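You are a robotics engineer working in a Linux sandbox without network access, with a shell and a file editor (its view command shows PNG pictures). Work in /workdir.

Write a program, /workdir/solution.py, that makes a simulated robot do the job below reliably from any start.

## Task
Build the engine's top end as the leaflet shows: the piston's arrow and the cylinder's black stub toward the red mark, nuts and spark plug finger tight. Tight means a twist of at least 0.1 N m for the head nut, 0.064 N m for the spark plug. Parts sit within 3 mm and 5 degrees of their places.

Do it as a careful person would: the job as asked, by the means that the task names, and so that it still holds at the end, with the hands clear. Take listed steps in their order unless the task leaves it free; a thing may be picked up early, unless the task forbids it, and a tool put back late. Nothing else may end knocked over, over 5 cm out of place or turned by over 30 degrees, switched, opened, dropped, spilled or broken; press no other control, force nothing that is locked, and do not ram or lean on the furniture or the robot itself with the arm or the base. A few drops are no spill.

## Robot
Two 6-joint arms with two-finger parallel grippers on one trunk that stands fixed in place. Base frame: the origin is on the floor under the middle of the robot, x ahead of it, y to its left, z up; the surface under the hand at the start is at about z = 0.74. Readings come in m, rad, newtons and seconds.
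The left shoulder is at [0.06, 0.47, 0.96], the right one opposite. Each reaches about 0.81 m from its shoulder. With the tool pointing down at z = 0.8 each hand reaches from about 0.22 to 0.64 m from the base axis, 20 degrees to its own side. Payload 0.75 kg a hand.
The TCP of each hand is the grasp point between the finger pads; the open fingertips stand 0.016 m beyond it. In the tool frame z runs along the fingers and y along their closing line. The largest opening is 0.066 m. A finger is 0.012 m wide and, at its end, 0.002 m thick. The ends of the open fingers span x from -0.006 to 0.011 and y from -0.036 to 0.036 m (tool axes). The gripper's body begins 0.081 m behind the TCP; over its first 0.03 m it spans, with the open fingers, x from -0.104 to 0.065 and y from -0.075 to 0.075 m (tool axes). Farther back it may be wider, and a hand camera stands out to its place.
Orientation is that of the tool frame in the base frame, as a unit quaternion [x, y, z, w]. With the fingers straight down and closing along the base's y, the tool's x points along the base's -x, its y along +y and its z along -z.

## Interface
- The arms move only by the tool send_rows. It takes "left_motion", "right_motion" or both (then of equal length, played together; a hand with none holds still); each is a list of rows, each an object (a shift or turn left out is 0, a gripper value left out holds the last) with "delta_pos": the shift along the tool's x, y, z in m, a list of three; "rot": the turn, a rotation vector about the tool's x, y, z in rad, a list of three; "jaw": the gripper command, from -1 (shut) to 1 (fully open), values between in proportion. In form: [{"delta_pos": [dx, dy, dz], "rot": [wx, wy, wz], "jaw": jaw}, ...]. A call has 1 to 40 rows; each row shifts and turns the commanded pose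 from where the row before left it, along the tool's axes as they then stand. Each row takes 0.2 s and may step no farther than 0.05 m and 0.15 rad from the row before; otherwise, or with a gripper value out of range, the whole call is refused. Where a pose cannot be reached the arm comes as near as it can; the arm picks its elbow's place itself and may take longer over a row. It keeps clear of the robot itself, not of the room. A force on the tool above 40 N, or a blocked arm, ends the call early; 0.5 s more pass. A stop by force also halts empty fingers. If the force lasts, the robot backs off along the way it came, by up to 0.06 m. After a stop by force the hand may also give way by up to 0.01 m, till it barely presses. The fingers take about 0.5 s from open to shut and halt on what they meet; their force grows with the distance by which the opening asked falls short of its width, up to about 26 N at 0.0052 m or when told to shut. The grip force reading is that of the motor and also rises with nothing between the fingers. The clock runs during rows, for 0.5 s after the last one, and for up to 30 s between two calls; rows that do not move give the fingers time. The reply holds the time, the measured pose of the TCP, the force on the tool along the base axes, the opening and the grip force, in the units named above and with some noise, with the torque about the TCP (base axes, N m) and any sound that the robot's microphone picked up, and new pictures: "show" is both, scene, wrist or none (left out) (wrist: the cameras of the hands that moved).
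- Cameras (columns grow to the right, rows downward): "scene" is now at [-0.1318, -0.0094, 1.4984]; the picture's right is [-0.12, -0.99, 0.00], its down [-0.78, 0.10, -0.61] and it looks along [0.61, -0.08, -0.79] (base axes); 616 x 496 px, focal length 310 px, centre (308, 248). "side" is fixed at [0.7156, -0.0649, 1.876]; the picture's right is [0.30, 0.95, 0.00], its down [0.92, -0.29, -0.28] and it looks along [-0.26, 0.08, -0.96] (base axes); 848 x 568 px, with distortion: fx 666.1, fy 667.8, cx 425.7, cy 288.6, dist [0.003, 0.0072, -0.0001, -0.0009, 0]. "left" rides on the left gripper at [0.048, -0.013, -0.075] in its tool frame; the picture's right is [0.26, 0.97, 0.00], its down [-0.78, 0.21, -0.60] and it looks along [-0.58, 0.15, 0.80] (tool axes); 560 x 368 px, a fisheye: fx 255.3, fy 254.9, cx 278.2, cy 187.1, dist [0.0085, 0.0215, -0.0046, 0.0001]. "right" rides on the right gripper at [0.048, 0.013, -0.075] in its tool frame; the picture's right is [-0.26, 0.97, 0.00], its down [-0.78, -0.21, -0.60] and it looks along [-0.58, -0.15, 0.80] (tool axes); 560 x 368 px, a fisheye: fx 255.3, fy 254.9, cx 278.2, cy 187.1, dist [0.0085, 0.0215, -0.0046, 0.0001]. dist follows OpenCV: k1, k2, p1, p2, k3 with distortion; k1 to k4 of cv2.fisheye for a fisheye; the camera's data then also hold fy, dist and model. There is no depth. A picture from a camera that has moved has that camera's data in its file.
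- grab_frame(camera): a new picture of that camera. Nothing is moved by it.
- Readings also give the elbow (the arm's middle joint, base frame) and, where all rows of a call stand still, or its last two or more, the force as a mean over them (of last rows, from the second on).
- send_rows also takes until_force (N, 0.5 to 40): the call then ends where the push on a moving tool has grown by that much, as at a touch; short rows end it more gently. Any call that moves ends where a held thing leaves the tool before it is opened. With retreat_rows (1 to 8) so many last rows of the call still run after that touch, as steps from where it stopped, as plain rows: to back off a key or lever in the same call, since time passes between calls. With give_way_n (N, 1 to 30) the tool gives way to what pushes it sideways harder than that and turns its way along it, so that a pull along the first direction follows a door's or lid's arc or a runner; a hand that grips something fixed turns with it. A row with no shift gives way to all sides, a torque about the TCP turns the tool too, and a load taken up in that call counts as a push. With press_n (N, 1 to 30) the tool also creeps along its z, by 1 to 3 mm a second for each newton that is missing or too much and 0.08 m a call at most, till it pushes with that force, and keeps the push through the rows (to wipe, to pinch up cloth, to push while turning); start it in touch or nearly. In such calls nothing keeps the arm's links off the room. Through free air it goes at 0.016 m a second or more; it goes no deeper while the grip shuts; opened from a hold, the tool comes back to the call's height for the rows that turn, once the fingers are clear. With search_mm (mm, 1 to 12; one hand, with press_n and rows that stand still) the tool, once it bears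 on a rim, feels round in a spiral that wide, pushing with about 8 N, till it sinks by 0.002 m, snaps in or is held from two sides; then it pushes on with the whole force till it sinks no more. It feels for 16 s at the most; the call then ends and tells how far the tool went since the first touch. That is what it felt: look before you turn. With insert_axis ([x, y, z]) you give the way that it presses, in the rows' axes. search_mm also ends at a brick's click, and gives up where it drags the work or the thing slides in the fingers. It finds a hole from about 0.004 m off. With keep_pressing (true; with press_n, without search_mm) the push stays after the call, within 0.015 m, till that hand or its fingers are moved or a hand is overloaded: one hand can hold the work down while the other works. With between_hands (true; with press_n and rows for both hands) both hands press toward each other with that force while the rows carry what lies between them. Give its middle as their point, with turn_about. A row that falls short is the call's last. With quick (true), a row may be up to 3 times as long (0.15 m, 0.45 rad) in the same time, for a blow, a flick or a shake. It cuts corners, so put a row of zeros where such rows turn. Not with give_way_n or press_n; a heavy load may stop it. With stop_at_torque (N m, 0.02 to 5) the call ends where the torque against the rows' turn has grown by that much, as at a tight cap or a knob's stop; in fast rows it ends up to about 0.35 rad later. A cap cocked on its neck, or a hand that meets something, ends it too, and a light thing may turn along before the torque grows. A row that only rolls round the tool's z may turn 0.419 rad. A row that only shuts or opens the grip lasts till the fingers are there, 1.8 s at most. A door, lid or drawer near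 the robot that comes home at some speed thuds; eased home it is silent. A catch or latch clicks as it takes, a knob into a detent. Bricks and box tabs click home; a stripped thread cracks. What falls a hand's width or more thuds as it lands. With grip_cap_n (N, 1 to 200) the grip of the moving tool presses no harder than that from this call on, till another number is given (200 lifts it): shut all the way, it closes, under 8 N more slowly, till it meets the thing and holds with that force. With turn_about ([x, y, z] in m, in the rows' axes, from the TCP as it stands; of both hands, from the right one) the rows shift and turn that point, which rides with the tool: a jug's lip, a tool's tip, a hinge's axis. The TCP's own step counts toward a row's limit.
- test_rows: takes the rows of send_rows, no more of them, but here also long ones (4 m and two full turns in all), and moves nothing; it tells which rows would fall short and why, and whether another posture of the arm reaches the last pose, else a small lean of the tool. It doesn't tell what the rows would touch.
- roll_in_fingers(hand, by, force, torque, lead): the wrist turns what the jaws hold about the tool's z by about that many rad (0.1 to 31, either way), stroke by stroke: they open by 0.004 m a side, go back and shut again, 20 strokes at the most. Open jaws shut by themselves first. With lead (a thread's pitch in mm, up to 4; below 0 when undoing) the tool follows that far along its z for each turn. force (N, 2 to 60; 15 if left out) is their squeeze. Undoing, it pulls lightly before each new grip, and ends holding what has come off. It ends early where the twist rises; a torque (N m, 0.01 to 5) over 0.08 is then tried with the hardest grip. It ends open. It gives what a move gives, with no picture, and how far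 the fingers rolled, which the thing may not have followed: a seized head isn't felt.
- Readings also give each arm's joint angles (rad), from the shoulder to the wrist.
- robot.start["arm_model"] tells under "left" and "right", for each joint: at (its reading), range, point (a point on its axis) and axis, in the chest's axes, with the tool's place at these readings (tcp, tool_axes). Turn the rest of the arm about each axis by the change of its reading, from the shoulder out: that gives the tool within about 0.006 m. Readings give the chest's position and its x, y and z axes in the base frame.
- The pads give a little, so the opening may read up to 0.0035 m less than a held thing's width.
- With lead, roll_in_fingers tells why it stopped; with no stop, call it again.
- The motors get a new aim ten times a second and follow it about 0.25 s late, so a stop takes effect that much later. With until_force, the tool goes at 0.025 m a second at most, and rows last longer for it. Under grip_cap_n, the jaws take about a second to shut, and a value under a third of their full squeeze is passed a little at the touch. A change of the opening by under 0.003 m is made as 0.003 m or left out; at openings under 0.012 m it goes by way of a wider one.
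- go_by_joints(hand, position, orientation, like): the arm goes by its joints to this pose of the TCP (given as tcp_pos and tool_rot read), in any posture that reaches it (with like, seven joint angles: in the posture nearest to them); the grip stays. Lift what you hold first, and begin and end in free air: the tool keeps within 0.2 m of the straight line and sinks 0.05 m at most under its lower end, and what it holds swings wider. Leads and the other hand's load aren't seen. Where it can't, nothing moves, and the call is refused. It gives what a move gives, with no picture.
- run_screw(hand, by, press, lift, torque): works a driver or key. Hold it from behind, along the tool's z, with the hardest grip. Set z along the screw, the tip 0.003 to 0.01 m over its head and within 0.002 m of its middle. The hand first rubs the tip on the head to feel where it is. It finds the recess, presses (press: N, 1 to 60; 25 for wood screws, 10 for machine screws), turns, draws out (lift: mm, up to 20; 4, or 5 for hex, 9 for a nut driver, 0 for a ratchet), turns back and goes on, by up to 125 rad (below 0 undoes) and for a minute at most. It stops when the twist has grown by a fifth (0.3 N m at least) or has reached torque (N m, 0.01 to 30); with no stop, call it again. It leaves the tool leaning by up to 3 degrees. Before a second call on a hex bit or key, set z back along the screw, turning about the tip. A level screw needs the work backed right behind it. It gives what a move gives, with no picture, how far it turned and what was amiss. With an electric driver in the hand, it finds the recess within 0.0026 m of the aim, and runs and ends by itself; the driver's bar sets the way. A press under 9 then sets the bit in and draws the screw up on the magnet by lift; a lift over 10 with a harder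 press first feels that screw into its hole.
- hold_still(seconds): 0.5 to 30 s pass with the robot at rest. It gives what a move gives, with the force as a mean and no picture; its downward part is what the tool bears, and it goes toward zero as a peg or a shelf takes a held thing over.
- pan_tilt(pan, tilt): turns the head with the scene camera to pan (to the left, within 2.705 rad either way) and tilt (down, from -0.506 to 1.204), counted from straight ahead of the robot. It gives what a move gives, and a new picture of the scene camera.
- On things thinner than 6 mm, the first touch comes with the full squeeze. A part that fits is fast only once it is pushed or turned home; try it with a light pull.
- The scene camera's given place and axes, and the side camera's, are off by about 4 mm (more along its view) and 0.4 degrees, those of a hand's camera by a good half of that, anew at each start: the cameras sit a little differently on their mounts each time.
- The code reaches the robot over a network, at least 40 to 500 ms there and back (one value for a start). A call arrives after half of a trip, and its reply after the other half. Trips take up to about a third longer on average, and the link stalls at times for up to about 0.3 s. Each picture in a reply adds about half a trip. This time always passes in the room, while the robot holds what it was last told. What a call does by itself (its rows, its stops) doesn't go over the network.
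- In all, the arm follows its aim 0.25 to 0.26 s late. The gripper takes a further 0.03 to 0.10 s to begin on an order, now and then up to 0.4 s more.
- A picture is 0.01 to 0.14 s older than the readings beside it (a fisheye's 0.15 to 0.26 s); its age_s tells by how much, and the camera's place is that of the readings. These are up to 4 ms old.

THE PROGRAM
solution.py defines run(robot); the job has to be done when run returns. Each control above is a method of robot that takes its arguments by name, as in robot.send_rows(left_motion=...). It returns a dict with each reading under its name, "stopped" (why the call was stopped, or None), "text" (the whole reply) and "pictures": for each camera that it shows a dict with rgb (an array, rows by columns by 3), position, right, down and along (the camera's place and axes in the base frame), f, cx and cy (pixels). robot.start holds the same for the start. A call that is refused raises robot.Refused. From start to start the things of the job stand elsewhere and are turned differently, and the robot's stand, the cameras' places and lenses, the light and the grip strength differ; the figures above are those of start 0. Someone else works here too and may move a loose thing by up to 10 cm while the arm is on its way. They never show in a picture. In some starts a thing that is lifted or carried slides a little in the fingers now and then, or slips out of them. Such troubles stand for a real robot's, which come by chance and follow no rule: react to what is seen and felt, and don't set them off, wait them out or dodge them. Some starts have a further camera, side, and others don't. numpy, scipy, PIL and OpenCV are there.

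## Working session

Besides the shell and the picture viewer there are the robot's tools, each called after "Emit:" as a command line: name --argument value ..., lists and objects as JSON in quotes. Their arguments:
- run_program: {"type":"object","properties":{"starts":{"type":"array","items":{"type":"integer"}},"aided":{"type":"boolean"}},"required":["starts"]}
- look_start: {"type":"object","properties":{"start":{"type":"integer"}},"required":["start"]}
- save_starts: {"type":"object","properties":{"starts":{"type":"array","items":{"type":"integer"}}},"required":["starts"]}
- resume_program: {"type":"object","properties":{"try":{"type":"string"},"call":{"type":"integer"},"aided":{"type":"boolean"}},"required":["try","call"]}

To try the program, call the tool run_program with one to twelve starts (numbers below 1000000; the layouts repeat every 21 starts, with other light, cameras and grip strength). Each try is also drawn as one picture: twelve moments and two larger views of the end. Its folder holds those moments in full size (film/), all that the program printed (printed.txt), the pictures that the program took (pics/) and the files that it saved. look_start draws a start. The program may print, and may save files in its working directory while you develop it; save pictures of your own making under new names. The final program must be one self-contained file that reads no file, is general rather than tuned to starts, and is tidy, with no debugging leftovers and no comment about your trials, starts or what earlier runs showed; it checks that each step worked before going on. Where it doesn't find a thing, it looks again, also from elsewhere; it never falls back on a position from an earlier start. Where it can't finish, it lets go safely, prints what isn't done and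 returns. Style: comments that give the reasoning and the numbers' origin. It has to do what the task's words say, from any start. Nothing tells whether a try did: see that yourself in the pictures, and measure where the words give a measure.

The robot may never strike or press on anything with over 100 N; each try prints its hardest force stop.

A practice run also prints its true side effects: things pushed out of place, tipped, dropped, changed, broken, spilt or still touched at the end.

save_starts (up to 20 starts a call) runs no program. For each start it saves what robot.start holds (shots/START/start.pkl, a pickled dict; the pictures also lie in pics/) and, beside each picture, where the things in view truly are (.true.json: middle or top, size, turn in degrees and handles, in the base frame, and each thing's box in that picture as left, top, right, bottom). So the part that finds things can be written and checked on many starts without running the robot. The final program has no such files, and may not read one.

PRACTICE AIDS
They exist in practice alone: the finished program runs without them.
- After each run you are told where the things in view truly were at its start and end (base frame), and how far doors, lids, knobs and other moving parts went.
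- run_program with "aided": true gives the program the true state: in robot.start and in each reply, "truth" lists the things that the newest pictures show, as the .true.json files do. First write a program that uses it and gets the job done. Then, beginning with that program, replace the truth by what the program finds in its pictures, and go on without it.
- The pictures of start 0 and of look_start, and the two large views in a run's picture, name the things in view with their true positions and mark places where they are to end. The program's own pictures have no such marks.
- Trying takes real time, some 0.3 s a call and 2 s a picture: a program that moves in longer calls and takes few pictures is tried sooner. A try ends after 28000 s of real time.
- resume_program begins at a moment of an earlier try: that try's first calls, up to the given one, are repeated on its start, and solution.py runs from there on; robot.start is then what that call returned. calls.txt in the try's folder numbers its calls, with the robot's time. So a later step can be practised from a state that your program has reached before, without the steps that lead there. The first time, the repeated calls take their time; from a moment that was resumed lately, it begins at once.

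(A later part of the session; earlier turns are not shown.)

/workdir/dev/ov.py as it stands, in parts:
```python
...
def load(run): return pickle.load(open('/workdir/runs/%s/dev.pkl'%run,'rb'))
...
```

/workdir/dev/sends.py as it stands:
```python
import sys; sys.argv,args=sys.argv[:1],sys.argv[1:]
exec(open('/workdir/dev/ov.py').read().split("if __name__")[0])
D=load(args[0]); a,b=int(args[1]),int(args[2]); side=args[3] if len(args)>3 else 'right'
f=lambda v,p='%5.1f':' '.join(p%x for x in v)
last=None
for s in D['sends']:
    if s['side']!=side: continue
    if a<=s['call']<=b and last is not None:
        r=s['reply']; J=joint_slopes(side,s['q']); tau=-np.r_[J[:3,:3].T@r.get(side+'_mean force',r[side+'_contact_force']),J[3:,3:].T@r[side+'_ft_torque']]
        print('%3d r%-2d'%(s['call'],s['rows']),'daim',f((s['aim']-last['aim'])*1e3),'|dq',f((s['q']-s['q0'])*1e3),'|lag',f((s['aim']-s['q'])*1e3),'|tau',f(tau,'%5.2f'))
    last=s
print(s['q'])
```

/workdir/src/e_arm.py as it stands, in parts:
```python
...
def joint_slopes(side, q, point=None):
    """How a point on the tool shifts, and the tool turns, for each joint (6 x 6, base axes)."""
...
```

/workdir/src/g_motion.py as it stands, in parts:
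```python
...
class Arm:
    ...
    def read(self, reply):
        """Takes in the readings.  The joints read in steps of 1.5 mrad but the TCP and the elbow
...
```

```bash
cd /workdir; python dev/sends.py 007_start13 3 115 | cut -c1-200 | sed 's/ r4 //; s/  0\.0/    ./g; s/ -0\.0/    ./g'
```

```text
  3 daim     .     .   5.0     .     .     . |dq   0.6   0.7   5.8  -0.3  -9.8   0.7 |lag   3.0   1.7   9.3   4.2  -8.2  -2.0 |tau  0.23  2.74  2.84  0.10 -0.24    .4
  4 daim     .     .   5.0     .     .     . |dq   0.5   1.1   3.7   0.4  -2.4  -3.8 |lag   2.5   0.5  10.6   3.7  -5.8   1.9 |tau  0.44  2.49  2.93    .4    .2    .2
  5 daim     .     .   5.0     .     .     . |dq   0.4  -0.4   1.2   0.4   1.8   0.1 |lag   2.1   1.0  14.4   3.3  -7.6   1.8 |tau  0.36  1.64  1.22  0.13  0.22    .9
  6 daim     .     .   5.0     .     .     . |dq   0.4   0.3  10.8  -0.3  -1.8   0.4 |lag   1.7   0.7   8.6   3.6  -5.8   1.4 |tau  0.14  3.01  3.57    .9 -0.38    .8
  7 daim     .     .   5.0     .     .     . |dq     .   1.0  -0.1  -1.1   0.5   1.7 |lag   1.6  -0.3  13.7   4.7  -6.3  -0.3 |tau  0.54  2.50  2.61    .8 -0.10    .1
  8 daim     .     .   5.0     .     .     . |dq   0.2   0.7   6.7   1.4  -0.4  -0.6 |lag   1.5  -1.0  12.0   3.3  -5.9   0.3 |tau  0.24  2.46  2.91  0.11 -0.11    .9
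  9 daim     .     .   5.0     .     .     . |dq  -0.1   0.2   3.5   0.2   1.2   0.7 |lag   1.6  -1.2  13.5   3.1  -7.2  -0.5 |tau    .9  1.02  0.12 -0.10 -0.10    .2
 10 daim     .     .   5.0     .     .     . |dq   0.3   0.1  12.3  -0.8  -4.5  -0.1 |lag   1.2  -1.3   6.2   3.9  -2.7  -0.3 |tau  0.38  2.58  3.00 -0.11 -0.39    .4
 11 daim     .     .  -5.0     .     .     . |dq   0.3   0.2  -0.7     .   1.9   0.2 |lag   0.9  -1.5   2.0   4.0  -4.6  -0.6 |tau  0.44 -1.94 -4.88    .4  0.35    .3
 12 daim     .     .  -5.0     .     .     . |dq   0.3  -0.2  -5.8  -0.3   5.2   0.4 |lag   0.6  -1.2   2.8   4.3  -9.8  -1.0 |tau    .7 -2.59 -6.00    .8  0.34    .6
 13 daim     .     .  -5.0     .     .     . |dq   0.7   1.0  -2.1  -1.4  -3.9   0.3 |lag  -0.1  -2.2  -0.1   5.7  -5.9  -1.3 |tau  0.13 -1.17 -3.83    .2 -0.20    .0
 14 daim     .     .  -5.0     .     .     . |dq  -0.4   1.2  -2.2   1.0   0.2  -0.2 |lag   0.3  -3.4  -2.9   4.7  -6.1  -1.1 |tau  0.21 -0.82 -3.29    .5 -0.35    .1
 15 daim     .     .  -5.0     .     .     . |dq   0.2  -0.1  -8.9   0.2  -1.8   0.3 |lag   0.1  -3.3   1.0   4.5  -4.4  -1.5 |tau  0.11 -0.19 -1.27    .0 -0.37    .6
 16 daim     .     .  -5.0     .     .     . |dq   0.1   0.2  -4.0  -0.2   1.7     . |lag     .  -3.5     .   4.7  -6.1  -1.5 |tau  0.18 -2.50 -5.42    .3  0.40    .2
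 17 daim     .     .  -5.0     .     .     . |dq   0.1  -0.2     .  -0.2  -1.7     . |lag  -0.1  -3.3  -5.1   4.8  -4.5  -1.5 |tau  0.26 -0.78 -2.25    .3 -0.23    .0
 18 daim     .     .  -5.0     .     .     . |dq   0.3  -0.6 -11.0  -0.3   5.1     . |lag  -0.4  -2.7   0.9   5.2  -9.6  -1.5 |tau  0.36 -1.11 -3.25    .3 -0.20    .0
 19 daim     .     .  -5.0     .     .     . |dq   0.3   0.1  -1.6  -0.3  -2.5     . |lag  -0.7  -2.7  -2.4   5.4  -7.1  -1.5 |tau  0.22 -2.02 -4.85    .5    .1    .2
 20 daim     .     .  -5.0     .     .     . |dq  -0.5   1.0 -10.3   0.8  -1.4  -0.1 |lag  -0.3  -3.8   2.8   4.6  -5.6  -1.4 |tau  0.34 -0.17 -1.44    .3 -0.42    .0
 21 daim     .     .  -5.0     .     .     . |dq   0.7  -1.0  -0.7  -1.8  -0.2     . |lag  -1.0  -2.8  -1.5   6.5  -5.5  -1.4 |tau  0.28 -0.90 -2.94    .0 -0.23    .1
 22 daim     .     .  -5.0     .     .     . |dq   0.2   0.3  -7.9   0.1   2.5  -0.2 |lag  -1.2  -3.1   1.4   6.4  -8.0  -1.2 |tau  0.15 -2.75 -5.77    .1  0.30    .1
 23 daim     .     .  -5.0     .     .     . |dq  -0.4   0.7  -1.6   0.4  -0.2  -0.2 |lag  -0.8  -3.8  -2.0   6.0  -7.8  -1.0 |tau  0.21 -1.24 -3.25    .2 -0.11    .2
 24 daim     .     .  -5.0     .     .     . |dq   0.1     .  -5.2   2.5  -4.1   0.2 |lag  -0.9  -3.8  -1.7   3.5  -3.7  -1.2 |tau -0.17 -1.11 -3.04    .8 -0.15    .3
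 25 daim     .     .   5.0     .     .     . |dq  -0.2     .   0.5   0.9   0.8   0.1 |lag  -0.7  -3.8   2.8   2.6  -4.6  -1.2 |tau -0.13 -0.28 -1.15  0.12  0.23    .2
 26 daim     .     .   5.0     .     .     . |dq     .   0.2   5.7  -0.5  -3.2     . |lag  -0.7  -3.9   2.2   3.1  -1.3  -1.2 |tau -0.19  2.34  3.63    .8 -0.41    .3
 27 daim     .     .   5.0     .     .     . |dq     .  -0.1   1.3   0.2  -0.2     . |lag  -0.7  -3.9   5.9   2.9  -1.1  -1.2 |tau -0.26  1.76  2.69    .9 -0.12    .6
 28 daim     .     .   5.0     .     .     . |dq  -0.5   0.4   0.4  -0.7   4.8   0.1 |lag  -0.2  -4.3  10.4   3.6  -5.9  -1.3 |tau  0.35 -0.39 -1.86 -0.15  0.30    .8
 29 daim     .     .   5.0     .     .     . |dq   0.2     .   8.5  -0.2  -3.3  -0.5 |lag  -0.5  -4.3   6.9   3.8  -2.6  -0.8 |tau    .6  2.83  3.91    .6 -0.12    .2
 30 daim     .     .   5.0     .     .     . |dq  -0.4   0.3   0.8  -0.2   5.1   0.3 |lag     .  -4.6  11.1   4.0  -7.7  -1.1 |tau    .8 -0.24 -1.20 -0.12  0.35    .7
 31 daim     .     .     .     .   4.0     . |dq   0.1  -0.1   1.2  -0.3     .     . |lag  -0.1  -4.5   9.9   4.3  -3.6  -1.1 |tau    .8  2.14  3.03    .6 -0.13    .5
 32 daim     .     .     .     .   4.0     . |dq   0.4   0.2   0.4  -0.6   6.5  -0.5 |lag  -0.5  -4.7   9.6   4.9  -6.1  -0.6 |tau    .2    .3 -1.02  0.10    .2    .3
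 33 daim     .     .     .     .   4.0     . |dq  -0.1   0.2   0.2   0.3   0.3   0.2 |lag  -0.4  -4.9   9.4   4.6  -2.4  -0.8 |tau    .1  0.74  0.30  0.14    .4    .6
 34 daim     .     .     .     .   4.0     . |dq     .     .   0.2  -1.1   6.9  -0.5 |lag  -0.4  -4.9   9.2   5.7  -5.3  -0.3 |tau    .4 -0.13 -1.00  0.11    .3    .4
 35 daim     .     .     .     .   4.0     . |dq  -0.1   0.1   0.3     .     .     . |lag  -0.3  -5.0   8.9   5.8  -1.3  -0.3 |tau -0.17  0.77  0.35  0.11    .0    .6
 36 daim     .     .     .     .   4.0     . |dq  -0.2   0.6  -0.5   2.1  14.6   0.1 |lag  -0.1  -5.5   9.4   3.7 -11.9  -0.4 |tau    .6 -1.57 -3.88    .6  0.12    .3
 37 daim     .     .     .     .   4.0     . |dq   0.1   0.4   0.7     .  -1.8     . |lag  -0.2  -5.9   8.7   3.7  -6.1  -0.4 |tau  0.11  2.58  3.30  0.11 -0.39    .1
 38 daim     .     .     .     .   4.0     . |dq   0.2   0.2   0.8   0.1   0.1     . |lag  -0.4  -6.1   7.8   3.6  -2.2  -0.5 |tau -0.18  2.23  3.32  0.13    .7    .7
 39 daim     .     .     .     .  -4.0     . |dq     .   0.2   0.4   0.2   0.4     . |lag  -0.4  -6.3   7.4   3.4  -6.5  -0.5 |tau    .5 -0.29 -0.82    .2  0.25    .4
 40 daim     .     .     .     .  -4.0     . |dq     .     .     .     .     .     . |lag  -0.4  -6.3   7.4   3.4 -10.5  -0.5 |tau    .7 -0.13 -0.75    .7  0.23    .2
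 41 daim     .     .     .     .  -4.0     . |dq     .  -0.2   1.2  -0.2  -7.4  -0.2 |lag  -0.4  -6.1   6.2   3.6  -7.1  -0.2 |tau  0.21  2.37  3.38    .1 -0.40    .0
 42 daim     .     .     .     .  -4.0     . |dq  -0.1   0.1     .     .  -0.2     . |lag  -0.3  -6.2   6.2   3.6 -11.0  -0.2 |tau  0.16 -1.02 -2.69    .1    .6    .1
 43 daim     .     .     .     .  -4.0     . |dq   0.1  -0.3  -0.3   0.2  -7.1     . |lag  -0.4  -5.9   6.5   3.4  -7.8  -0.3 |tau    .7  0.56 -0.18    .3 -0.13    .0
 44 daim     .     .     .     .  -4.0     . |dq  -0.3   0.2   0.1  -0.3  -7.2   1.0 |lag  -0.2  -6.1   6.4   3.7  -4.7  -1.2 |tau    .6  1.47  1.74    .2 -0.26    .0
 45 daim     .     .     .     .  -4.0     . |dq  -0.1   0.1  -0.2   0.1  -0.2  -0.7 |lag  -0.1  -6.2   6.5   3.5  -8.4  -0.5 |tau -0.20 -1.45 -3.49    .0    .7    .0
 46 daim     .     .     .     .  -4.0     . |dq   0.1   0.3  -0.9  -0.2  -4.5   0.5 |lag  -0.2  -6.6   7.5   3.7  -7.9  -1.0 |tau -0.15  1.22  1.11    .2 -0.33    .0
 47 daim     .     .     .     .  -4.0     . |dq     .  -0.1   0.5     .  -1.2     . |lag  -0.2  -6.4   6.9   3.7 -10.7  -1.0 |tau    .5 -0.37 -1.76    .1 -0.13    .1
 48 daim     .     .     .     .  -4.0     . |dq   0.2   1.3  -1.1  -0.7  -6.1   0.1 |lag  -0.4  -7.8   8.1   4.4  -8.7  -1.1 |tau    .5  0.50    .2    .1    .6    .1
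 49 daim     .     .     .     .  -4.0     . |dq   0.3  -0.3   0.1  -0.6  -4.9   0.5 |lag  -0.7  -7.4   8.0   5.0  -7.7  -1.6 |tau -0.13  1.19  1.35    .2 -0.38    .1
 50 daim     .     .     .     .  -4.0     . |dq   0.1     .  -0.2     .     .     . |lag  -0.7  -7.4   8.2   4.9 -11.7  -1.6 |tau    .9 -0.36 -1.72    .2    .7    .3
 51 daim     .     .     .     .  -4.0     . |dq  -0.3     .   0.5   0.1  -5.1     . |lag  -0.4  -7.4   7.7   4.8 -10.6  -1.6 |tau    .2  1.38  1.78    .1 -0.42    .0
 52 daim     .     .     .     .  -4.0     . |dq   0.2   0.3  -0.1   0.1  -3.9  -0.2 |lag  -0.6  -7.8   7.8   4.7 -10.7  -1.4 |tau    .4  1.53  1.76    .2 -0.40    .0
 53 daim     .     .     .     .   4.0     . |dq     .     .   1.2     .  -1.8     . |lag  -0.6  -7.8   6.6   4.7  -5.0  -1.4 |tau    .3  1.24  1.41    .3 -0.38    .1
 54 daim     .     .     .     .   4.0     . |dq     .  -0.2   1.5   0.5   1.8   0.1 |lag  -0.6  -7.6   5.1   4.2  -2.8  -1.5 |tau -0.31 -0.17 -0.14    .8  0.37    .4
 55 daim     .     .     .     .   4.0     . |dq  -0.1   0.1   0.3     .     .     . |lag  -0.5  -7.7   4.8   4.3   1.2  -1.5 |tau -0.22  0.55  1.40  0.13  0.20    .6
 56 daim     .     .     .     .   4.0     . |dq   0.1   0.3   0.7   0.2   1.9     . |lag  -0.5  -8.0   4.1   4.0   3.4  -1.5 |tau -0.12  0.59  1.67  0.10  0.25    .4
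 57 daim     .     .     .     .   4.0     . |dq     .  -0.2   1.2  -0.1   2.8     . |lag  -0.6  -7.8   2.9   4.1   4.5  -1.5 |tau    .7  0.67  1.86  0.10  0.20    .6
 58 daim     .     .     .     .   4.0     . |dq   0.1  -0.4   1.8     .   5.4  -0.3 |lag  -0.6  -7.4   1.1   4.1   3.2  -1.2 |tau    .2  0.28  1.38    .7  0.36    .2
 59 daim     .   8.0     .     .     .     . |dq  -0.2   0.4   4.1   0.6   0.1   0.8 |lag  -0.4   0.2  -3.0   3.4   3.1  -2.0 |tau -0.26  1.54  1.83    .8  0.16    .4
 60 daim     .   8.0     .     .     .     . |dq  -0.1   0.2   0.3  -1.6   4.2  -0.5 |lag  -0.3   8.0  -3.3   5.0  -1.1  -1.5 |tau  0.26 -0.21 -2.73 -0.13    .1    .5
 61 daim     .   8.0     .     .     .     . |dq  -0.8   9.6  -1.4   3.4   0.9  -1.1 |lag   0.4   6.4  -1.9   1.6  -2.0  -0.4 |tau -0.16 -1.38 -4.42  0.10  0.35    .2
 62 daim     .   8.0     .     .     .     . |dq   0.9   7.4   0.6  -2.5  -0.9   0.3 |lag  -0.5   7.0  -2.5   4.0  -1.1  -0.6 |tau    .7  0.89 -1.24 -0.11    .3    .4
 63 daim     .   8.0     .     .     .     . |dq  -0.9  10.5  -0.6   1.2   2.9  -0.1 |lag   0.4   4.6  -1.8   2.9  -4.0  -0.5 |tau -0.12 -2.10 -5.63 -0.14  0.34    .7
 64 daim     .   8.0     .     .     .     . |dq  -0.3   4.8  -0.9  -1.4  -0.5  -0.5 |lag   0.8   7.8  -0.9   4.2  -3.5     . |tau  0.31  0.55 -1.80 -0.13    .7    .6
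 65 daim     .   8.0     .     .     .     . |dq   0.7   9.7  -0.3   2.3  -0.1   0.7 |lag     .   6.1  -0.6   1.9  -3.5  -0.7 |tau -0.27 -0.13 -2.70  0.11    .8    .4
 66 daim     .   8.0     .     .     .     . |dq   0.2   5.4  -0.6  -1.7  -1.0  -0.3 |lag  -0.1   8.7     .   3.6  -2.5  -0.5 |tau  0.34  2.27  0.73    .8 -0.40    .5
 67 daim     .  -8.0     .     .     .     . |dq  -0.1   0.2  -1.3   0.5   5.2   0.2 |lag     .   0.5   1.3   3.2  -7.7  -0.7 |tau  0.14 -2.37 -5.82    .9  0.35    .6
 68 daim     .  -8.0     .     .     .     . |dq   0.1     .  -1.5  -0.7   1.3     . |lag  -0.1  -7.5   2.8   3.8  -9.1  -0.7 |tau    .5 -0.29 -1.11    .2 -0.25    .3
 69 daim     .  -8.0     .     .     .     . |dq   0.2  -0.2   0.1  -0.8  -6.6  -0.1 |lag  -0.3 -15.4   2.7   4.6  -2.4  -0.6 |tau  0.40  1.05  3.01    .8 -0.42    .4
 70 daim     .  -8.0     .     .     .     . |dq   0.1  -0.7  -2.4   0.2   8.2     . |lag  -0.4 -22.7   5.0   4.5 -10.6  -0.6 |tau  0.19 -3.61 -3.74    .6  0.40    .2
 71 daim     .  -8.0     .     .     .     . |dq     .  -0.5  -1.4   0.4  -1.0  -0.1 |lag  -0.4 -30.2   6.5   4.1  -9.6  -0.5 |tau -0.16 -3.38 -2.60  0.11  0.25    .3
 72 daim     .  -8.0     .     .     .     . |dq  -0.4  -6.2   0.3  -0.1  -5.8   0.9 |lag     . -32.1   6.2   4.2  -3.8  -1.3 |tau    .9  0.24  4.83    .7 -0.38    .8
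 73 daim     .  -8.0     .     .     .     . |dq   0.4  -7.0   0.3   0.1   1.8   0.1 |lag  -0.4 -33.1   5.9   4.1  -5.6  -1.5 |tau -0.29 -1.84  1.65    .4 -0.38    .3
 74 daim     .  -8.0     .     .     .     . |dq     .  -6.6  -0.1  -0.5  -1.5  -0.2 |lag  -0.4 -34.5   5.9   4.6  -4.2  -1.2 |tau    .2 -1.50  1.87    .5 -0.39    .4
 75 daim     .  -8.0     .     .     .     . |dq  -0.5  -6.4  -0.8     .   4.3  -0.1 |lag   0.1 -36.0   6.8   4.5  -8.5  -1.1 |tau    .7 -2.93 -0.45    .5 -0.39    .3
 76 daim     .  -8.0     .     .     .     . |dq   0.9  -7.9   0.5  -0.3  -1.1   0.7 |lag  -0.8 -36.2   6.3   4.9  -7.4  -1.8 |tau -0.13 -1.75  1.37    .6 -0.26    .3
 77 daim     .  -8.0     .     .     .     . |dq  -0.7  -7.9  -1.2   0.8   0.6  -0.5 |lag  -0.1 -36.3   7.4   4.1  -8.1  -1.3 |tau    .1 -1.73  1.51    .1 -0.12    .2
 78 daim     .  -8.0     .     .     .     . |dq   0.3  -7.8  -0.4  -0.3   0.1  -0.2 |lag  -0.4 -36.5   7.9   4.4  -8.2  -1.1 |tau    .1 -1.56  1.63    .1 -0.27    .1
 79 daim     .  -8.0     .     .     .     . |dq   0.4 -10.9   0.7  -0.2   0.1  -0.1 |lag  -0.7 -33.6   7.2   4.5  -8.3  -1.0 |tau -0.20 -0.62  3.32    .6 -0.27    .5
 80 daim     .  -8.0     .     .     .     . |dq     .  -7.1  -1.1  -1.3  -3.3     . |lag  -0.7 -34.5   8.3   5.9  -5.0  -0.9 |tau -0.20  0.10  4.41    .6 -0.38    .2
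 81 daim     .   8.0     .     .     .     . |dq   0.3  -1.3   1.7   1.7   1.2   0.4 |lag  -1.0 -25.2   6.6   4.2  -6.2  -1.4 |tau    .2 -1.11  1.54  0.12  0.35    .8
 82 daim     .   8.0     .     .     .     . |dq  -0.1  -0.2   0.6     .   0.2     . |lag  -0.9 -17.1   6.0   4.2  -6.3  -1.4 |tau    .7 -0.85  0.28    .2  0.33    .3
 83 daim     .   8.0     .     .     .     . |dq  -0.1  -0.2   2.6   0.3  -5.6     . |lag  -0.9  -8.8   3.4   4.0  -0.8  -1.4 |tau    .9  2.20  4.20    .5 -0.38    .1
 84 daim     .   8.0     .     .     .     . |dq  -0.1   0.4   0.2   0.2   1.8     . |lag  -0.7  -1.2   3.2   3.8  -2.6  -1.4 |tau -0.35  0.82 -0.47    .9 -0.33    .6
 85 daim     .   8.0     .     .     .     . |dq  -0.1   5.1     .  -0.5   0.9   0.3 |lag  -0.7   1.7   3.1   4.3  -3.5  -1.7 |tau  0.14 -1.40 -4.62    .8  0.20    .5
 86 daim     .   8.0     .     .     .     . |dq  -0.7   9.3  -1.4   3.3   3.9  -1.1 |lag   0.1   0.4   4.6   1.0  -7.4  -0.5 |tau -0.41 -2.15 -5.87  0.10  0.27    .1
 87 daim     .     .     .   4.0     .     . |dq   0.1   0.7  -1.4  -0.2   0.5   0.1 |lag  -0.1  -0.2   6.0   5.2  -7.9  -0.6 |tau -0.15 -1.47 -4.19    .4  0.23    .0
 88 daim     .     .     .   4.0     .     . |dq     .   0.3  -0.7   0.5  -0.2     . |lag  -0.1  -0.5   6.7   8.7  -7.7  -0.7 |tau  0.23 -1.88 -5.38    .2  0.33    .3
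 89 daim     .     .     .   4.0     .     . |dq  -0.5   3.5  -7.6   8.1   6.8  -0.3 |lag   0.4  -4.0  14.3   4.6 -14.5  -0.4 |tau    .3 -2.16 -6.03  0.11  0.30    .5
 90 daim     .     .     .   4.0     .     . |dq   0.1   0.5  -1.0     .   0.2     . |lag   0.3  -4.4  15.2   8.6 -14.7  -0.4 |tau  0.20  0.25 -1.49  0.11    .9    .7
 91 daim     .     .     .   4.0     .     . |dq   0.2  -0.3   4.7   5.3  -9.9  -0.6 |lag   0.1  -4.1  10.5   7.2  -4.8   0.2 |tau -0.15  3.00  3.75    .8 -0.41    .5
 92 daim     .     .     .   4.0     .     . |dq     .  -0.1     .   9.0   4.3   0.5 |lag   0.2  -4.0  10.5   2.2  -9.1  -0.2 |tau    .7 -0.73 -2.59  0.10  0.32    .2
 93 daim     .     .     .   4.0     .     . |dq     .   0.5  -1.1     .   0.4     . |lag   0.2  -4.6  11.6   6.2  -9.5  -0.2 |tau  0.10 -1.46 -3.57    .4  0.30    .1
 94 daim     .     .     .   4.0     .     . |dq   0.2   0.1  -0.1  -0.1   0.5   0.2 |lag     .  -4.6  11.6  10.4 -10.0  -0.5 |tau  0.39 -0.36 -1.71    .5  0.16    .9
 95 daim     .     .     .  -4.0     .     . |dq   0.1   0.1   0.1  -0.2  -0.1  -0.7 |lag  -0.2  -4.7  11.5   6.6  -9.9   0.3 |tau  0.18  0.39 -0.37    .3  0.11    .0
 96 daim     .     .     .  -4.0     .     . |dq     .   0.1   0.3   0.5  -0.2     . |lag  -0.2  -4.8  11.2   2.1  -9.8   0.2 |tau    .6  0.25 -0.41    .5    .8    .2
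 97 daim     .     .     .  -4.0     .     . |dq   0.1   0.4     .  -3.5  -2.4   0.4 |lag  -0.3  -5.2  11.2   1.6  -7.4  -0.2 |tau  0.27  2.22  2.50    .9 -0.44    .5
 98 daim     .     .     .  -4.0     .     . |dq     .   0.5   1.1  -0.2  -1.6     . |lag  -0.3  -5.7  10.1  -2.3  -5.8  -0.2 |tau -0.17  2.67  3.78    .7 -0.38    .4
 99 daim     .     .     .  -4.0     .     . |dq   0.1  -0.1   0.8  -8.9   0.4   0.3 |lag  -0.4  -5.6   9.3   2.7  -6.2  -0.5 |tau  0.21 -0.18 -1.07    .8  0.35    .1
100 daim     .     .     .  -4.0     .     . |dq   0.1   0.3  -0.3  -0.2   1.6     . |lag  -0.5  -5.8   9.6  -1.1  -7.8  -0.5 |tau    .8  0.37  0.25    .4  0.37    .2
101 daim     .     .     .  -4.0     .     . |dq  -0.2   0.6   1.1  -3.2  -2.1  -0.3 |lag  -0.3  -6.4   8.5  -2.0  -5.8  -0.2 |tau    .9  2.58  4.04 -0.14 -0.39 -0.10
102 daim     .     .     .  -4.0     .     . |dq  -0.3  -0.1   2.0  -2.1  -1.7  -0.1 |lag  -0.1  -6.2   6.5  -3.8  -4.0  -0.1 |tau -0.25  1.78  2.17    .7 -0.25    .3
103 daim     .     .     .  -4.0     .     . |dq   0.3   0.2   0.4  -2.2  -0.2  -0.3 |lag  -0.3  -6.4   6.1  -5.6  -3.8   0.2 |tau    .3  1.87  2.28    .9 -0.38    .8
104 daim     .     .     .  -4.0     .     . |dq  -0.3  -0.4   0.8  -6.1  -0.3   0.5 |lag     .  -6.0   5.3  -3.5  -3.5  -0.3 |tau -0.15  0.63 -0.19 -0.12 -0.20    .8
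105 daim     .     .     .  -4.0     .     . |dq     .   0.3  -0.8  -3.7   0.3  -0.1 |lag  -0.1  -6.4   6.1  -3.8  -3.7  -0.2 |tau    .7 -0.74 -2.41 -0.13  0.11    .6
106 daim     .     .     .  -4.0     .     . |dq   0.1   0.3     .  -8.8   4.0   0.3 |lag  -0.2  -6.6   6.1   1.0  -7.7  -0.5 |tau  0.18 -0.53 -1.78 -0.13 -0.17    .6
107 daim     .     .     .  -4.0     .     . |dq  -0.2     .     .  -0.1     .     . |lag     .  -6.6   6.1  -2.9  -7.7  -0.5 |tau    .7 -0.17 -1.33    .2    .8    .1
108 daim     .     .     .  -4.0     .     . |dq  -0.2     .  -0.2  -1.5  -0.2     . |lag   0.2  -6.6   6.2  -5.4  -7.5  -0.5 |tau -0.12 -0.86 -2.57    .8  0.12    .8
109 daim     .     .     .   4.0     .     . |dq  -0.1  -0.1  -2.1     .   0.6     . |lag   0.3  -6.5   8.3  -1.4  -8.1  -0.5 |tau  0.10 -2.49 -5.67 -0.14  0.35    .7
110 daim     .     .     .   4.0     .     . |dq   0.6   0.7  -1.4  -2.4  -0.1   0.9 |lag  -0.3  -7.2   9.7   5.0  -8.0  -1.4 |tau  0.44 -0.45 -1.72 -0.12    .5    .6
111 daim     .     .     .   4.0     .     . |dq   0.1   0.5   1.3   5.1  -3.8  -0.4 |lag  -0.4  -7.7   8.4   3.9  -4.2  -1.0 |tau    .7  2.44  3.62  0.17 -0.36    .8
112 daim     .     .     .   4.0     .     . |dq   0.3   0.2   0.4   0.1  -0.1   0.1 |lag  -0.7  -7.9   8.0   7.8  -4.1  -1.0 |tau  0.37  2.21  2.77    .7 -0.38    .8
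113 daim     .     .     .   4.0     .     . |dq   0.8     .   3.0   4.5  -2.0   0.6 |lag  -1.4  -7.9   5.0   7.3  -2.1  -1.6 |tau  0.17  2.65  4.29  0.15 -0.43    .8
114 daim     .     .     .   4.0     .     . |dq   0.1   0.1   2.6   5.2  -1.4   0.1 |lag  -1.5  -7.9   2.4   6.1  -0.7  -1.7 |tau -0.19  2.48  4.17    .9 -0.18    .7
115 daim   4.0     .     .     .     .     . |dq   1.1  -0.3  -0.3   0.2   0.3   1.6 |lag   1.4  -7.6   2.7   5.9  -0.9  -3.4 |tau  0.52  1.26  2.64    .1    .8    .1
[ 0.798  0.476  1.205    .03  1.023    .02]
```

```bash
cd /workdir; cat > /tmp/a.py <<'EOF'
exec(open('/workdir/dev/ov.py').read().split("if __name__")[0])
f=lambda v,p='%5.1f':' '.join(p%x for x in v)
S=[[s for s in load(r)['sends'] if s['side']=='right'] for r in ('007_start13','007_start0')]
for a,b,a0 in zip(S[0][1:],S[1][1:],S[0]):
    if 3<=a['call']<=45 or 171<=a['call']<=230:
        o=[]
        for s in (a,b):
            r=s['reply']; J=joint_slopes('right',s['q']); t5=-J[3:,4]@r['right_ft_torque']
            o.append(f((s['q']-s['q0'])[[1,2,4]]*1e3)+' lag '+f((s['aim']-s['q'])[[1,2,4]]*1e3)+' t5 %5.2f'%t5)
        print(a['call'],f((a['aim']-a0['aim'])[[1,2,4]]*1e3),'|',' | '.join(o))
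EOF
python /tmp/a.py
```

```text
3   0.0   5.0   0.0 |   0.7   5.8  -9.8 lag   1.7   9.3  -8.2 t5 -0.24 |   0.9  -0.0  -6.6 lag   7.2  -6.6   3.2 t5 -0.48
4   0.0   5.0   0.0 |   1.1   3.7  -2.4 lag   0.5  10.6  -5.8 t5 -0.02 |   2.4  -0.6   1.8 lag   4.8  -1.0   1.4 t5  0.15
5   0.0   5.0   0.0 |  -0.4   1.2   1.8 lag   1.0  14.4  -7.6 t5  0.22 |  -0.0   1.9   0.2 lag   4.8   2.1   1.2 t5 -0.07
6   0.0   5.0   0.0 |   0.3  10.8  -1.8 lag   0.7   8.6  -5.8 t5 -0.38 |   1.1   2.9   0.3 lag   3.7   4.1   0.9 t5  0.30
7   0.0   5.0   0.0 |   1.0  -0.1   0.5 lag  -0.3  13.7  -6.3 t5 -0.10 |   0.1   4.2  -0.0 lag   3.6   4.9   1.0 t5  0.33
8   0.0   5.0   0.0 |   0.7   6.7  -0.4 lag  -1.0  12.0  -5.9 t5 -0.11 |   0.3   8.0   0.1 lag   3.3   1.9   0.8 t5  0.31
9   0.0   5.0   0.0 |   0.2   3.5   1.2 lag  -1.2  13.5  -7.2 t5 -0.10 |  -0.1   7.0  -0.0 lag   3.4  -0.0   0.9 t5  0.35
10   0.0   5.0   0.0 |   0.1  12.3  -4.5 lag  -1.3   6.2  -2.7 t5 -0.39 |   0.2   0.7   0.1 lag   3.2   4.3   0.8 t5  0.15
11   0.0  -5.0   0.0 |   0.2  -0.7   1.9 lag  -1.5   2.0  -4.6 t5  0.35 |   0.3   0.1   7.0 lag   3.0  -0.8  -6.2 t5  0.47
12   0.0  -5.0   0.0 |  -0.2  -5.8   5.2 lag  -1.2   2.8  -9.8 t5  0.34 |   0.6  -7.1   0.6 lag   2.4   1.3  -6.8 t5  0.30
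13   0.0  -5.0   0.0 |   1.0  -2.1  -3.9 lag  -2.2  -0.1  -5.9 t5 -0.20 |   0.6  -4.0   1.4 lag   1.8   0.3  -8.2 t5  0.16
14   0.0  -5.0   0.0 |   1.2  -2.2   0.2 lag  -3.4  -2.9  -6.1 t5 -0.35 |  -0.1  -0.3  -4.2 lag   1.8  -4.4  -4.0 t5 -0.40
15   0.0  -5.0   0.0 |  -0.1  -8.9  -1.8 lag  -3.3   1.0  -4.4 t5 -0.37 |   0.2 -10.0   2.1 lag   1.6   0.6  -6.1 t5  0.43
16   0.0  -5.0   0.0 |   0.2  -4.0   1.7 lag  -3.5  -0.0  -6.1 t5  0.40 |   0.0  -0.3  -2.4 lag   1.6  -4.1  -3.7 t5 -0.45
17   0.0  -5.0   0.0 |  -0.2   0.0  -1.7 lag  -3.3  -5.1  -4.5 t5 -0.23 |   0.2  -6.4   0.6 lag   1.4  -2.7  -4.3 t5  0.35
18   0.0  -5.0   0.0 |  -0.6 -11.0   5.1 lag  -2.7   0.9  -9.6 t5 -0.20 |   0.6  -3.9   1.3 lag   0.8  -3.8  -5.7 t5 -0.33
19   0.0  -5.0   0.0 |   0.1  -1.6  -2.5 lag  -2.7  -2.4  -7.1 t5 -0.01 |  -0.2  -8.5  -0.2 lag   0.9  -0.3  -5.4 t5  0.44
20   0.0  -5.0   0.0 |   1.0 -10.3  -1.4 lag  -3.8   2.8  -5.6 t5 -0.42 |   0.1  -5.0   2.0 lag   0.8  -0.3  -7.4 t5  0.40
21   0.0  -5.0   0.0 |  -1.0  -0.7  -0.2 lag  -2.8  -1.5  -5.5 t5 -0.23 |   0.3  -1.0  -1.5 lag   0.5  -4.3  -6.0 t5 -0.26
22   0.0  -5.0   0.0 |   0.3  -7.9   2.5 lag  -3.1   1.4  -8.0 t5  0.30 |   1.0 -12.0   3.1 lag  -0.5   2.7  -9.1 t5 -0.08
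23   0.0  -5.0   0.0 |   0.7  -1.6  -0.2 lag  -3.8  -2.0  -7.8 t5 -0.11 |   0.5  -4.3  -1.5 lag  -1.0   2.0  -7.6 t5 -0.15
24   0.0  -5.0   0.0 |   0.0  -5.2  -4.1 lag  -3.8  -1.7  -3.7 t5 -0.15 |   0.9 -13.0   3.6 lag  -1.9  10.0 -11.2 t5  0.02
25   0.0   5.0   0.0 |  -0.0   0.5   0.8 lag  -3.8   2.8  -4.6 t5  0.23 |  -0.1   6.6  -5.3 lag  -1.8   8.4  -5.9 t5 -0.52
26   0.0   5.0   0.0 |   0.2   5.7  -3.2 lag  -3.9   2.2  -1.3 t5 -0.41 |   0.1   0.7   0.1 lag  -1.9  12.8  -6.0 t5  0.15
27   0.0   5.0   0.0 |  -0.1   1.3  -0.2 lag  -3.9   5.9  -1.1 t5 -0.12 |   0.0   7.9  -0.7 lag  -2.0   9.9  -5.3 t5  0.04
28   0.0   5.0   0.0 |   0.4   0.4   4.8 lag  -4.3  10.4  -5.9 t5  0.30 |   0.1   4.0   0.6 lag  -2.0  10.8  -5.9 t5  0.08
29   0.0   5.0   0.0 |   0.0   8.5  -3.3 lag  -4.3   6.9  -2.6 t5 -0.12 |   0.3   5.1  -0.5 lag  -2.4  10.7  -5.5 t5 -0.04
30   0.0   5.0   0.0 |   0.3   0.8   5.1 lag  -4.6  11.1  -7.7 t5  0.35 |  -0.3   9.0  -1.1 lag  -2.1   6.7  -4.4 t5 -0.13
31   0.0   0.0   4.0 |  -0.1   1.2  -0.0 lag  -4.5   9.9  -3.6 t5 -0.13 |  -0.1   3.4  -0.2 lag  -2.0   3.3  -0.2 t5 -0.35
32   0.0   0.0   4.0 |   0.2   0.4   6.5 lag  -4.7   9.6  -6.1 t5 -0.02 |   0.1  -0.1   8.5 lag  -2.1   3.4  -4.7 t5  0.45
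33   0.0   0.0   4.0 |   0.2   0.2   0.3 lag  -4.9   9.4  -2.4 t5 -0.04 |  -0.1   0.1   0.1 lag  -2.0   3.3  -0.8 t5  0.20
34   0.0   0.0   4.0 |   0.0   0.2   6.9 lag  -4.9   9.2  -5.3 t5 -0.03 |   0.2  -0.0   6.6 lag  -2.2   3.3  -3.4 t5  0.43
35   0.0   0.0   4.0 |   0.1   0.3  -0.0 lag  -5.0   8.9  -1.3 t5 -0.00 |   0.3  -0.7   0.5 lag  -2.5   4.1   0.1 t5  0.41
36   0.0   0.0   4.0 |   0.6  -0.5  14.6 lag  -5.5   9.4 -11.9 t5  0.12 |   0.5  -0.5   8.8 lag  -3.0   4.6  -4.7 t5  0.43
37   0.0   0.0   4.0 |   0.4   0.7  -1.8 lag  -5.9   8.7  -6.1 t5 -0.39 |  -0.0  -0.2  -0.0 lag  -2.9   4.7  -0.6 t5  0.33
38   0.0   0.0   4.0 |   0.2   0.8   0.1 lag  -6.1   7.8  -2.2 t5 -0.07 |   0.1  -0.0   6.8 lag  -3.0   4.8  -3.4 t5  0.41
39   0.0   0.0  -4.0 |   0.2   0.4   0.4 lag  -6.3   7.4  -6.5 t5  0.25 |   0.9  -3.4   3.8 lag  -3.9   8.2 -11.2 t5  0.40
40   0.0   0.0  -4.0 |   0.0   0.0   0.0 lag  -6.3   7.4 -10.5 t5  0.23 |  -0.0   0.4  -6.6 lag  -3.9   7.8  -8.6 t5 -0.46
41   0.0   0.0  -4.0 |  -0.2   1.2  -7.4 lag  -6.1   6.2  -7.1 t5 -0.40 |   0.1   0.0  -0.2 lag  -4.0   7.7 -12.4 t5 -0.06
42   0.0   0.0  -4.0 |   0.1   0.0  -0.2 lag  -6.2   6.2 -11.0 t5  0.06 |  -0.3  -0.1  -6.7 lag  -3.8   7.8  -9.7 t5 -0.45
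43   0.0   0.0  -4.0 |  -0.3  -0.3  -7.1 lag  -5.9   6.5  -7.8 t5 -0.13 |   0.1  -0.3  -0.3 lag  -3.8   8.2 -13.4 t5 -0.13
44   0.0   0.0  -4.0 |   0.2   0.1  -7.2 lag  -6.1   6.4  -4.7 t5 -0.26 |   0.7  -0.3  -7.7 lag  -4.5   8.5  -9.7 t5 -0.49
45   0.0   0.0  -4.0 |   0.1  -0.2  -0.2 lag  -6.2   6.5  -8.4 t5  0.07 |   0.0   0.6  -1.3 lag  -4.6   7.9 -12.4 t5 -0.04
171   0.6   4.0  -4.6 |  -0.0   6.4  -8.2 lag -10.9   6.1   0.0 t5 -0.35 |   0.1   0.3  -0.0 lag  -9.4  13.9 -12.2 t5 -0.32
172   0.6   4.0  -4.6 |   0.0   4.6  -5.4 lag -10.3   5.5   0.8 t5 -0.35 |   0.1   5.1  -5.1 lag  -8.8  12.7 -11.8 t5 -0.49
173   0.7   3.9  -4.6 |  -0.3   2.6   2.6 lag  -9.2   6.8  -6.4 t5  0.32 |  -0.1   2.7  -5.3 lag  -8.0  14.0 -11.1 t5 -0.49
174   0.7   3.9  -4.6 |   0.1  -0.1  -0.1 lag  -8.6  10.8 -10.9 t5 -0.12 |   0.2   2.1  -3.7 lag  -7.5  15.7 -11.9 t5 -0.47
175   0.7   3.9  -4.6 |   0.3   0.1  -2.1 lag  -8.2  14.5 -13.4 t5 -0.38 |  -0.1   6.0  -6.1 lag  -6.7  13.6 -10.4 t5 -0.47
176   0.7   3.8  -4.6 |   0.7   4.1  -6.0 lag  -8.1  14.2 -12.0 t5 -0.42 |  -0.0   6.9  -5.4 lag  -5.9  10.5  -9.6 t5 -0.32
177   0.8   3.8  -4.6 |  -0.3   4.0  -3.8 lag  -7.1  14.0 -12.7 t5 -0.35 |   0.1   5.7  -5.5 lag  -5.3   8.7  -8.6 t5 -0.49
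178   0.8   3.8  -4.5 |   0.3   5.0  -5.4 lag  -6.6  12.8 -11.8 t5 -0.37 |  -0.0   4.6  -5.7 lag  -4.4   7.8  -7.5 t5 -0.50
179   0.8   3.7  -4.5 |  -0.1   5.3  -6.1 lag  -5.7  11.2 -10.2 t5 -0.42 |  -0.0   2.1  -2.3 lag  -3.6   9.5  -9.7 t5 -0.49
180   0.8   3.7  -4.5 |   0.3   5.4  -5.3 lag  -5.2   9.4  -9.5 t5 -0.38 |   0.1   4.1  -6.0 lag  -2.8   9.1  -8.2 t5 -0.49
181   0.9   3.6  -4.5 |   0.0   5.0  -5.0 lag  -4.4   8.1  -9.0 t5 -0.42 |   0.1   3.2  -5.1 lag  -2.1   9.5  -7.6 t5 -0.50
182   0.9   3.6  -4.5 |   0.3   0.5  -1.2 lag  -3.8  11.2 -12.2 t5 -0.24 |  -0.1   1.4  -2.8 lag  -1.2  11.7  -9.4 t5 -0.52
183   0.9   3.6  -4.5 |   0.8   1.2  -5.1 lag  -3.7  13.6 -11.6 t5 -0.42 |   0.9   3.5  -6.8 lag  -1.2  11.8  -7.0 t5 -0.49
184   0.9   3.5  -4.5 |   0.4   5.0  -5.5 lag  -3.2  12.2 -10.6 t5 -0.38 |   0.4   0.9  -1.2 lag  -0.6  14.4 -10.2 t5 -0.47
185  -0.9  -3.5   4.5 |  -0.1   1.3  -0.6 lag  -4.0   7.4  -5.6 t5 -0.05 |   0.2   0.6  -0.0 lag  -1.8  10.3  -5.7 t5  0.02
186  -0.9  -3.6   4.5 |  -0.1   0.9   0.6 lag  -4.8   2.9  -1.7 t5  0.35 |   0.2   0.2   0.2 lag  -2.9   6.5  -1.5 t5  0.31
187  -0.9  -3.6   4.5 |   0.0  -0.3   4.7 lag  -5.7  -0.3  -1.9 t5  0.35 |  -0.1   0.2   3.5 lag  -3.7   2.7  -0.4 t5  0.33
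188  -0.9  -3.6   4.5 |   0.3  -1.0   3.4 lag  -6.8  -3.0  -0.7 t5  0.37 |   0.3  -1.0   3.4 lag  -4.9   0.1   0.7 t5  0.43
189  -0.8  -3.7   4.5 |   0.1  -2.1   5.7 lag  -7.8  -4.6  -1.9 t5  0.34 |  -0.1  -7.2   7.6 lag  -5.6   3.6  -2.4 t5  0.45
190  -0.8  -3.7   4.5 |  -0.2  -7.5   7.1 lag  -8.4  -0.8  -4.5 t5  0.37 |   0.3  -1.5   4.7 lag  -6.8   1.4  -2.6 t5  0.43
191  -0.8  -3.8   4.5 |  -0.3  -5.0   5.5 lag  -8.9   0.4  -5.4 t5  0.33 |   0.1  -0.3   1.8 lag  -7.7  -2.0   0.2 t5  0.45
192  -0.8  -3.8   4.6 |   0.2  -8.5   7.0 lag  -9.8   5.1  -7.8 t5  0.37 |   0.4  -8.3   7.9 lag  -8.8   2.5  -3.1 t5  0.40
193  -0.7  -3.8   4.6 |  -0.2  -0.6  -0.1 lag -10.4   1.9  -3.2 t5  0.32 |   0.7  -3.6   4.4 lag -10.3   2.3  -2.9 t5  0.44
194  -0.7  -3.9   4.6 |   0.1  -5.2   6.9 lag -11.2   3.2  -5.4 t5  0.37 |  -0.1  -4.2   3.9 lag -10.9   2.6  -2.3 t5  0.43
195  -0.7  -3.9   4.6 |   0.0  -2.0   3.3 lag -11.9   1.3  -4.1 t5  0.36 |   0.2  -5.9   4.6 lag -11.8   4.6  -2.3 t5  0.45
196  -0.7  -3.9   4.6 |   0.1  -3.1   5.2 lag -12.7   0.4  -4.7 t5  0.35 |   0.0  -1.1   4.0 lag -12.5   1.8  -1.7 t5  0.44
197  -0.6  -4.0   4.6 |   0.0  -3.6   5.3 lag -13.4  -0.0  -5.4 t5  0.36 |   0.4  -7.1   8.1 lag -13.5   4.9  -5.2 t5  0.43
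198  -0.6  -4.0   4.6 |  -0.1 -13.5   8.9 lag -13.9   9.5  -9.7 t5  0.36 |  -0.4  -4.0   4.7 lag -13.7   4.9  -5.2 t5  0.43
199  -0.6  -4.1   4.7 |  -0.2  -0.6  -0.5 lag -14.3   6.0  -4.5 t5  0.27 |   0.1  -1.2   2.7 lag -14.4   2.1  -3.3 t5  0.41
200  -0.6  -4.1   4.7 |  -0.1  -3.4   7.0 lag -14.8   5.3  -6.8 t5  0.36 |  -0.1  -3.6   4.5 lag -14.9   1.6  -3.1 t5  0.45
201  -0.5  -4.1   4.7 |  -0.3  -6.7   6.7 lag -15.1   7.9  -8.8 t5  0.35 |   0.2  -7.1   6.6 lag -15.6   4.6  -5.1 t5  0.44
202  -0.5  -4.2   4.7 |  -0.0  -4.2   4.1 lag -15.6   7.9  -8.2 t5  0.36 |  -0.4  -3.9   3.8 lag -15.8   4.4  -4.1 t5  0.40
203  -0.5  -4.2   4.7 |  -0.9  -5.8   6.6 lag -15.2   9.5 -10.2 t5  0.35 |  -0.7  -1.5   4.0 lag -15.5   1.7  -3.5 t5  0.40
204  -0.5  -4.3   4.7 |   0.1  -1.9   3.0 lag -15.8   7.2  -8.4 t5  0.36 |  -0.1  -2.8   4.6 lag -15.9   0.3  -3.3 t5  0.44
205   0.5   4.3  -4.7 |   0.9  -1.4  -0.2 lag -16.2  12.9 -13.0 t5 -0.18 |  -0.3  -1.1   0.1 lag -15.2   5.7  -8.2 t5  0.11
206   0.5   4.2  -4.7 |   0.0   2.1  -4.8 lag -15.7  15.0 -12.9 t5 -0.35 |  -0.3  -0.8   0.1 lag -14.3  10.7 -13.0 t5 -0.34
207   0.5   4.2  -4.7 |   0.3   2.6  -4.1 lag -15.5  16.6 -13.5 t5 -0.40 |  -0.1   0.0  -3.1 lag -13.7  14.8 -14.6 t5 -0.47
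208   0.5   4.1  -4.7 |  -0.3   4.2  -6.0 lag -14.7  16.5 -12.2 t5 -0.40 |  -0.0   0.7  -3.4 lag -13.1  18.2 -15.8 t5 -0.47
209   0.6   4.1  -4.7 |  -0.1   6.0  -4.8 lag -14.1  14.6 -12.0 t5 -0.40 |  -0.0   8.0  -9.7 lag -12.5  14.3 -10.7 t5 -0.51
210   0.6   4.1  -4.7 |   0.2   2.7  -3.8 lag -13.7  15.9 -12.9 t5 -0.38 |   0.0   5.2  -4.4 lag -12.0  13.2 -11.0 t5 -0.49
211   4.0  -6.6   2.5 |  -0.9   1.6  -1.6 lag  -8.8   7.8  -8.8 t5 -0.00 |   0.0   0.2   0.1 lag  -8.0   6.4  -8.5 t5 -0.37
212   4.0  -6.6   2.6 |   0.8  -1.5  -0.2 lag  -5.5   2.7  -6.0 t5  0.23 |   0.3  -1.2   0.0 lag  -4.2   1.0  -6.0 t5  0.08
213   4.1  -6.7   2.6 |   0.2  -9.7   3.7 lag  -1.7   5.7  -7.0 t5  0.36 |   0.9  -4.4   0.2 lag  -1.0  -1.3  -3.5 t5  0.30
214   4.1  -6.7   2.6 |   5.2  -9.2   3.2 lag  -2.8   8.2  -7.7 t5  0.17 |   0.4  -5.2   1.1 lag   2.8  -2.8  -2.0 t5  0.39
215   4.1  -6.8   2.7 |   1.0  -1.4  -0.1 lag   0.4   2.8  -4.9 t5  0.34 |   3.8  -9.4   2.0 lag   3.1  -0.2  -1.4 t5  0.37
216   4.2  -6.8   2.7 |   3.8  -6.1   2.5 lag   0.7   2.0  -4.7 t5  0.36 |   5.5  -8.8   3.7 lag   1.8   1.8  -2.4 t5  0.42
217   4.2  -6.9   2.7 |   1.3  -2.4   1.2 lag   3.6  -2.5  -3.2 t5  0.34 |   2.1  -5.4   3.0 lag   3.8   0.3  -2.7 t5  0.43
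218   4.2  -7.0   2.8 |   5.5  -8.7   3.5 lag   2.3  -0.7  -3.9 t5  0.38 |   4.2  -8.7   4.2 lag   3.8   2.0  -4.1 t5  0.45
219   4.2  -7.0   2.8 |   3.7  -5.2   2.1 lag   2.8  -2.6  -3.2 t5  0.35 |   5.3  -6.7   1.3 lag   2.7   1.7  -2.6 t5  0.43
220   4.3  -7.1   2.8 |   5.3  -9.0   2.9 lag   1.8  -0.7  -3.2 t5  0.27 |   4.0  -7.7   3.9 lag   3.0   2.3  -3.6 t5  0.09
221   4.3  -7.2   2.9 |   0.9  -0.9  -0.1 lag   5.2  -7.0  -0.2 t5  0.32 |   2.2  -0.6  -0.4 lag   5.1  -4.2  -0.3 t5  0.31
222   4.3  -7.2   2.9 |   7.4 -11.3   5.5 lag   2.1  -3.0  -2.8 t5  0.35 |   7.3 -11.7   5.5 lag   2.2   0.2  -2.9 t5  0.44
223   4.4  -7.3   3.0 |   6.8 -11.9   5.3 lag  -0.3   1.6  -5.2 t5  0.33 |   4.8  -7.5   1.6 lag   1.8   0.4  -1.6 t5  0.44
224   4.4  -7.4   3.0 |   3.8  -6.0   0.6 lag   0.3   0.2  -2.7 t5  0.34 |   4.8  -8.6   3.2 lag   1.4   1.7  -1.8 t5  0.41
225  -4.4   7.4  -3.0 |   0.3  -0.6  -0.1 lag  -4.4   8.2  -5.6 t5  0.04 |   0.1  -0.1  -0.2 lag  -3.1   9.2  -4.6 t5  0.21
226  -4.4   7.3  -3.0 |   0.3   5.4  -0.3 lag  -9.1  10.1  -8.3 t5 -0.45 |  -0.5   6.4   0.4 lag  -7.0  10.1  -8.0 t5 -0.28
227  -4.3   7.2  -2.9 |  -0.0   1.5  -0.0 lag -13.4  15.9 -11.2 t5 -0.14 |   0.3   4.6  -1.0 lag -11.6  12.7  -9.9 t5 -0.45
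228  -4.3   7.2  -2.9 |   0.2  10.4  -3.9 lag -17.8  12.6 -10.2 t5 -0.38 |  -0.3   3.8  -0.8 lag -15.6  16.1 -12.0 t5 -0.50
229  -4.3   7.1  -2.8 |  -0.3   1.1  -0.4 lag -21.8  18.6 -12.6 t5 -0.35 |  -0.2   6.4  -3.3 lag -19.8  16.7 -11.6 t5 -0.48
230  -4.2   7.0  -2.8 |   0.4  10.7  -4.8 lag -26.5  14.9 -10.5 t5 -0.39 |  -1.2  10.8  -5.5 lag -22.8  12.9  -8.9 t5 -0.45
```

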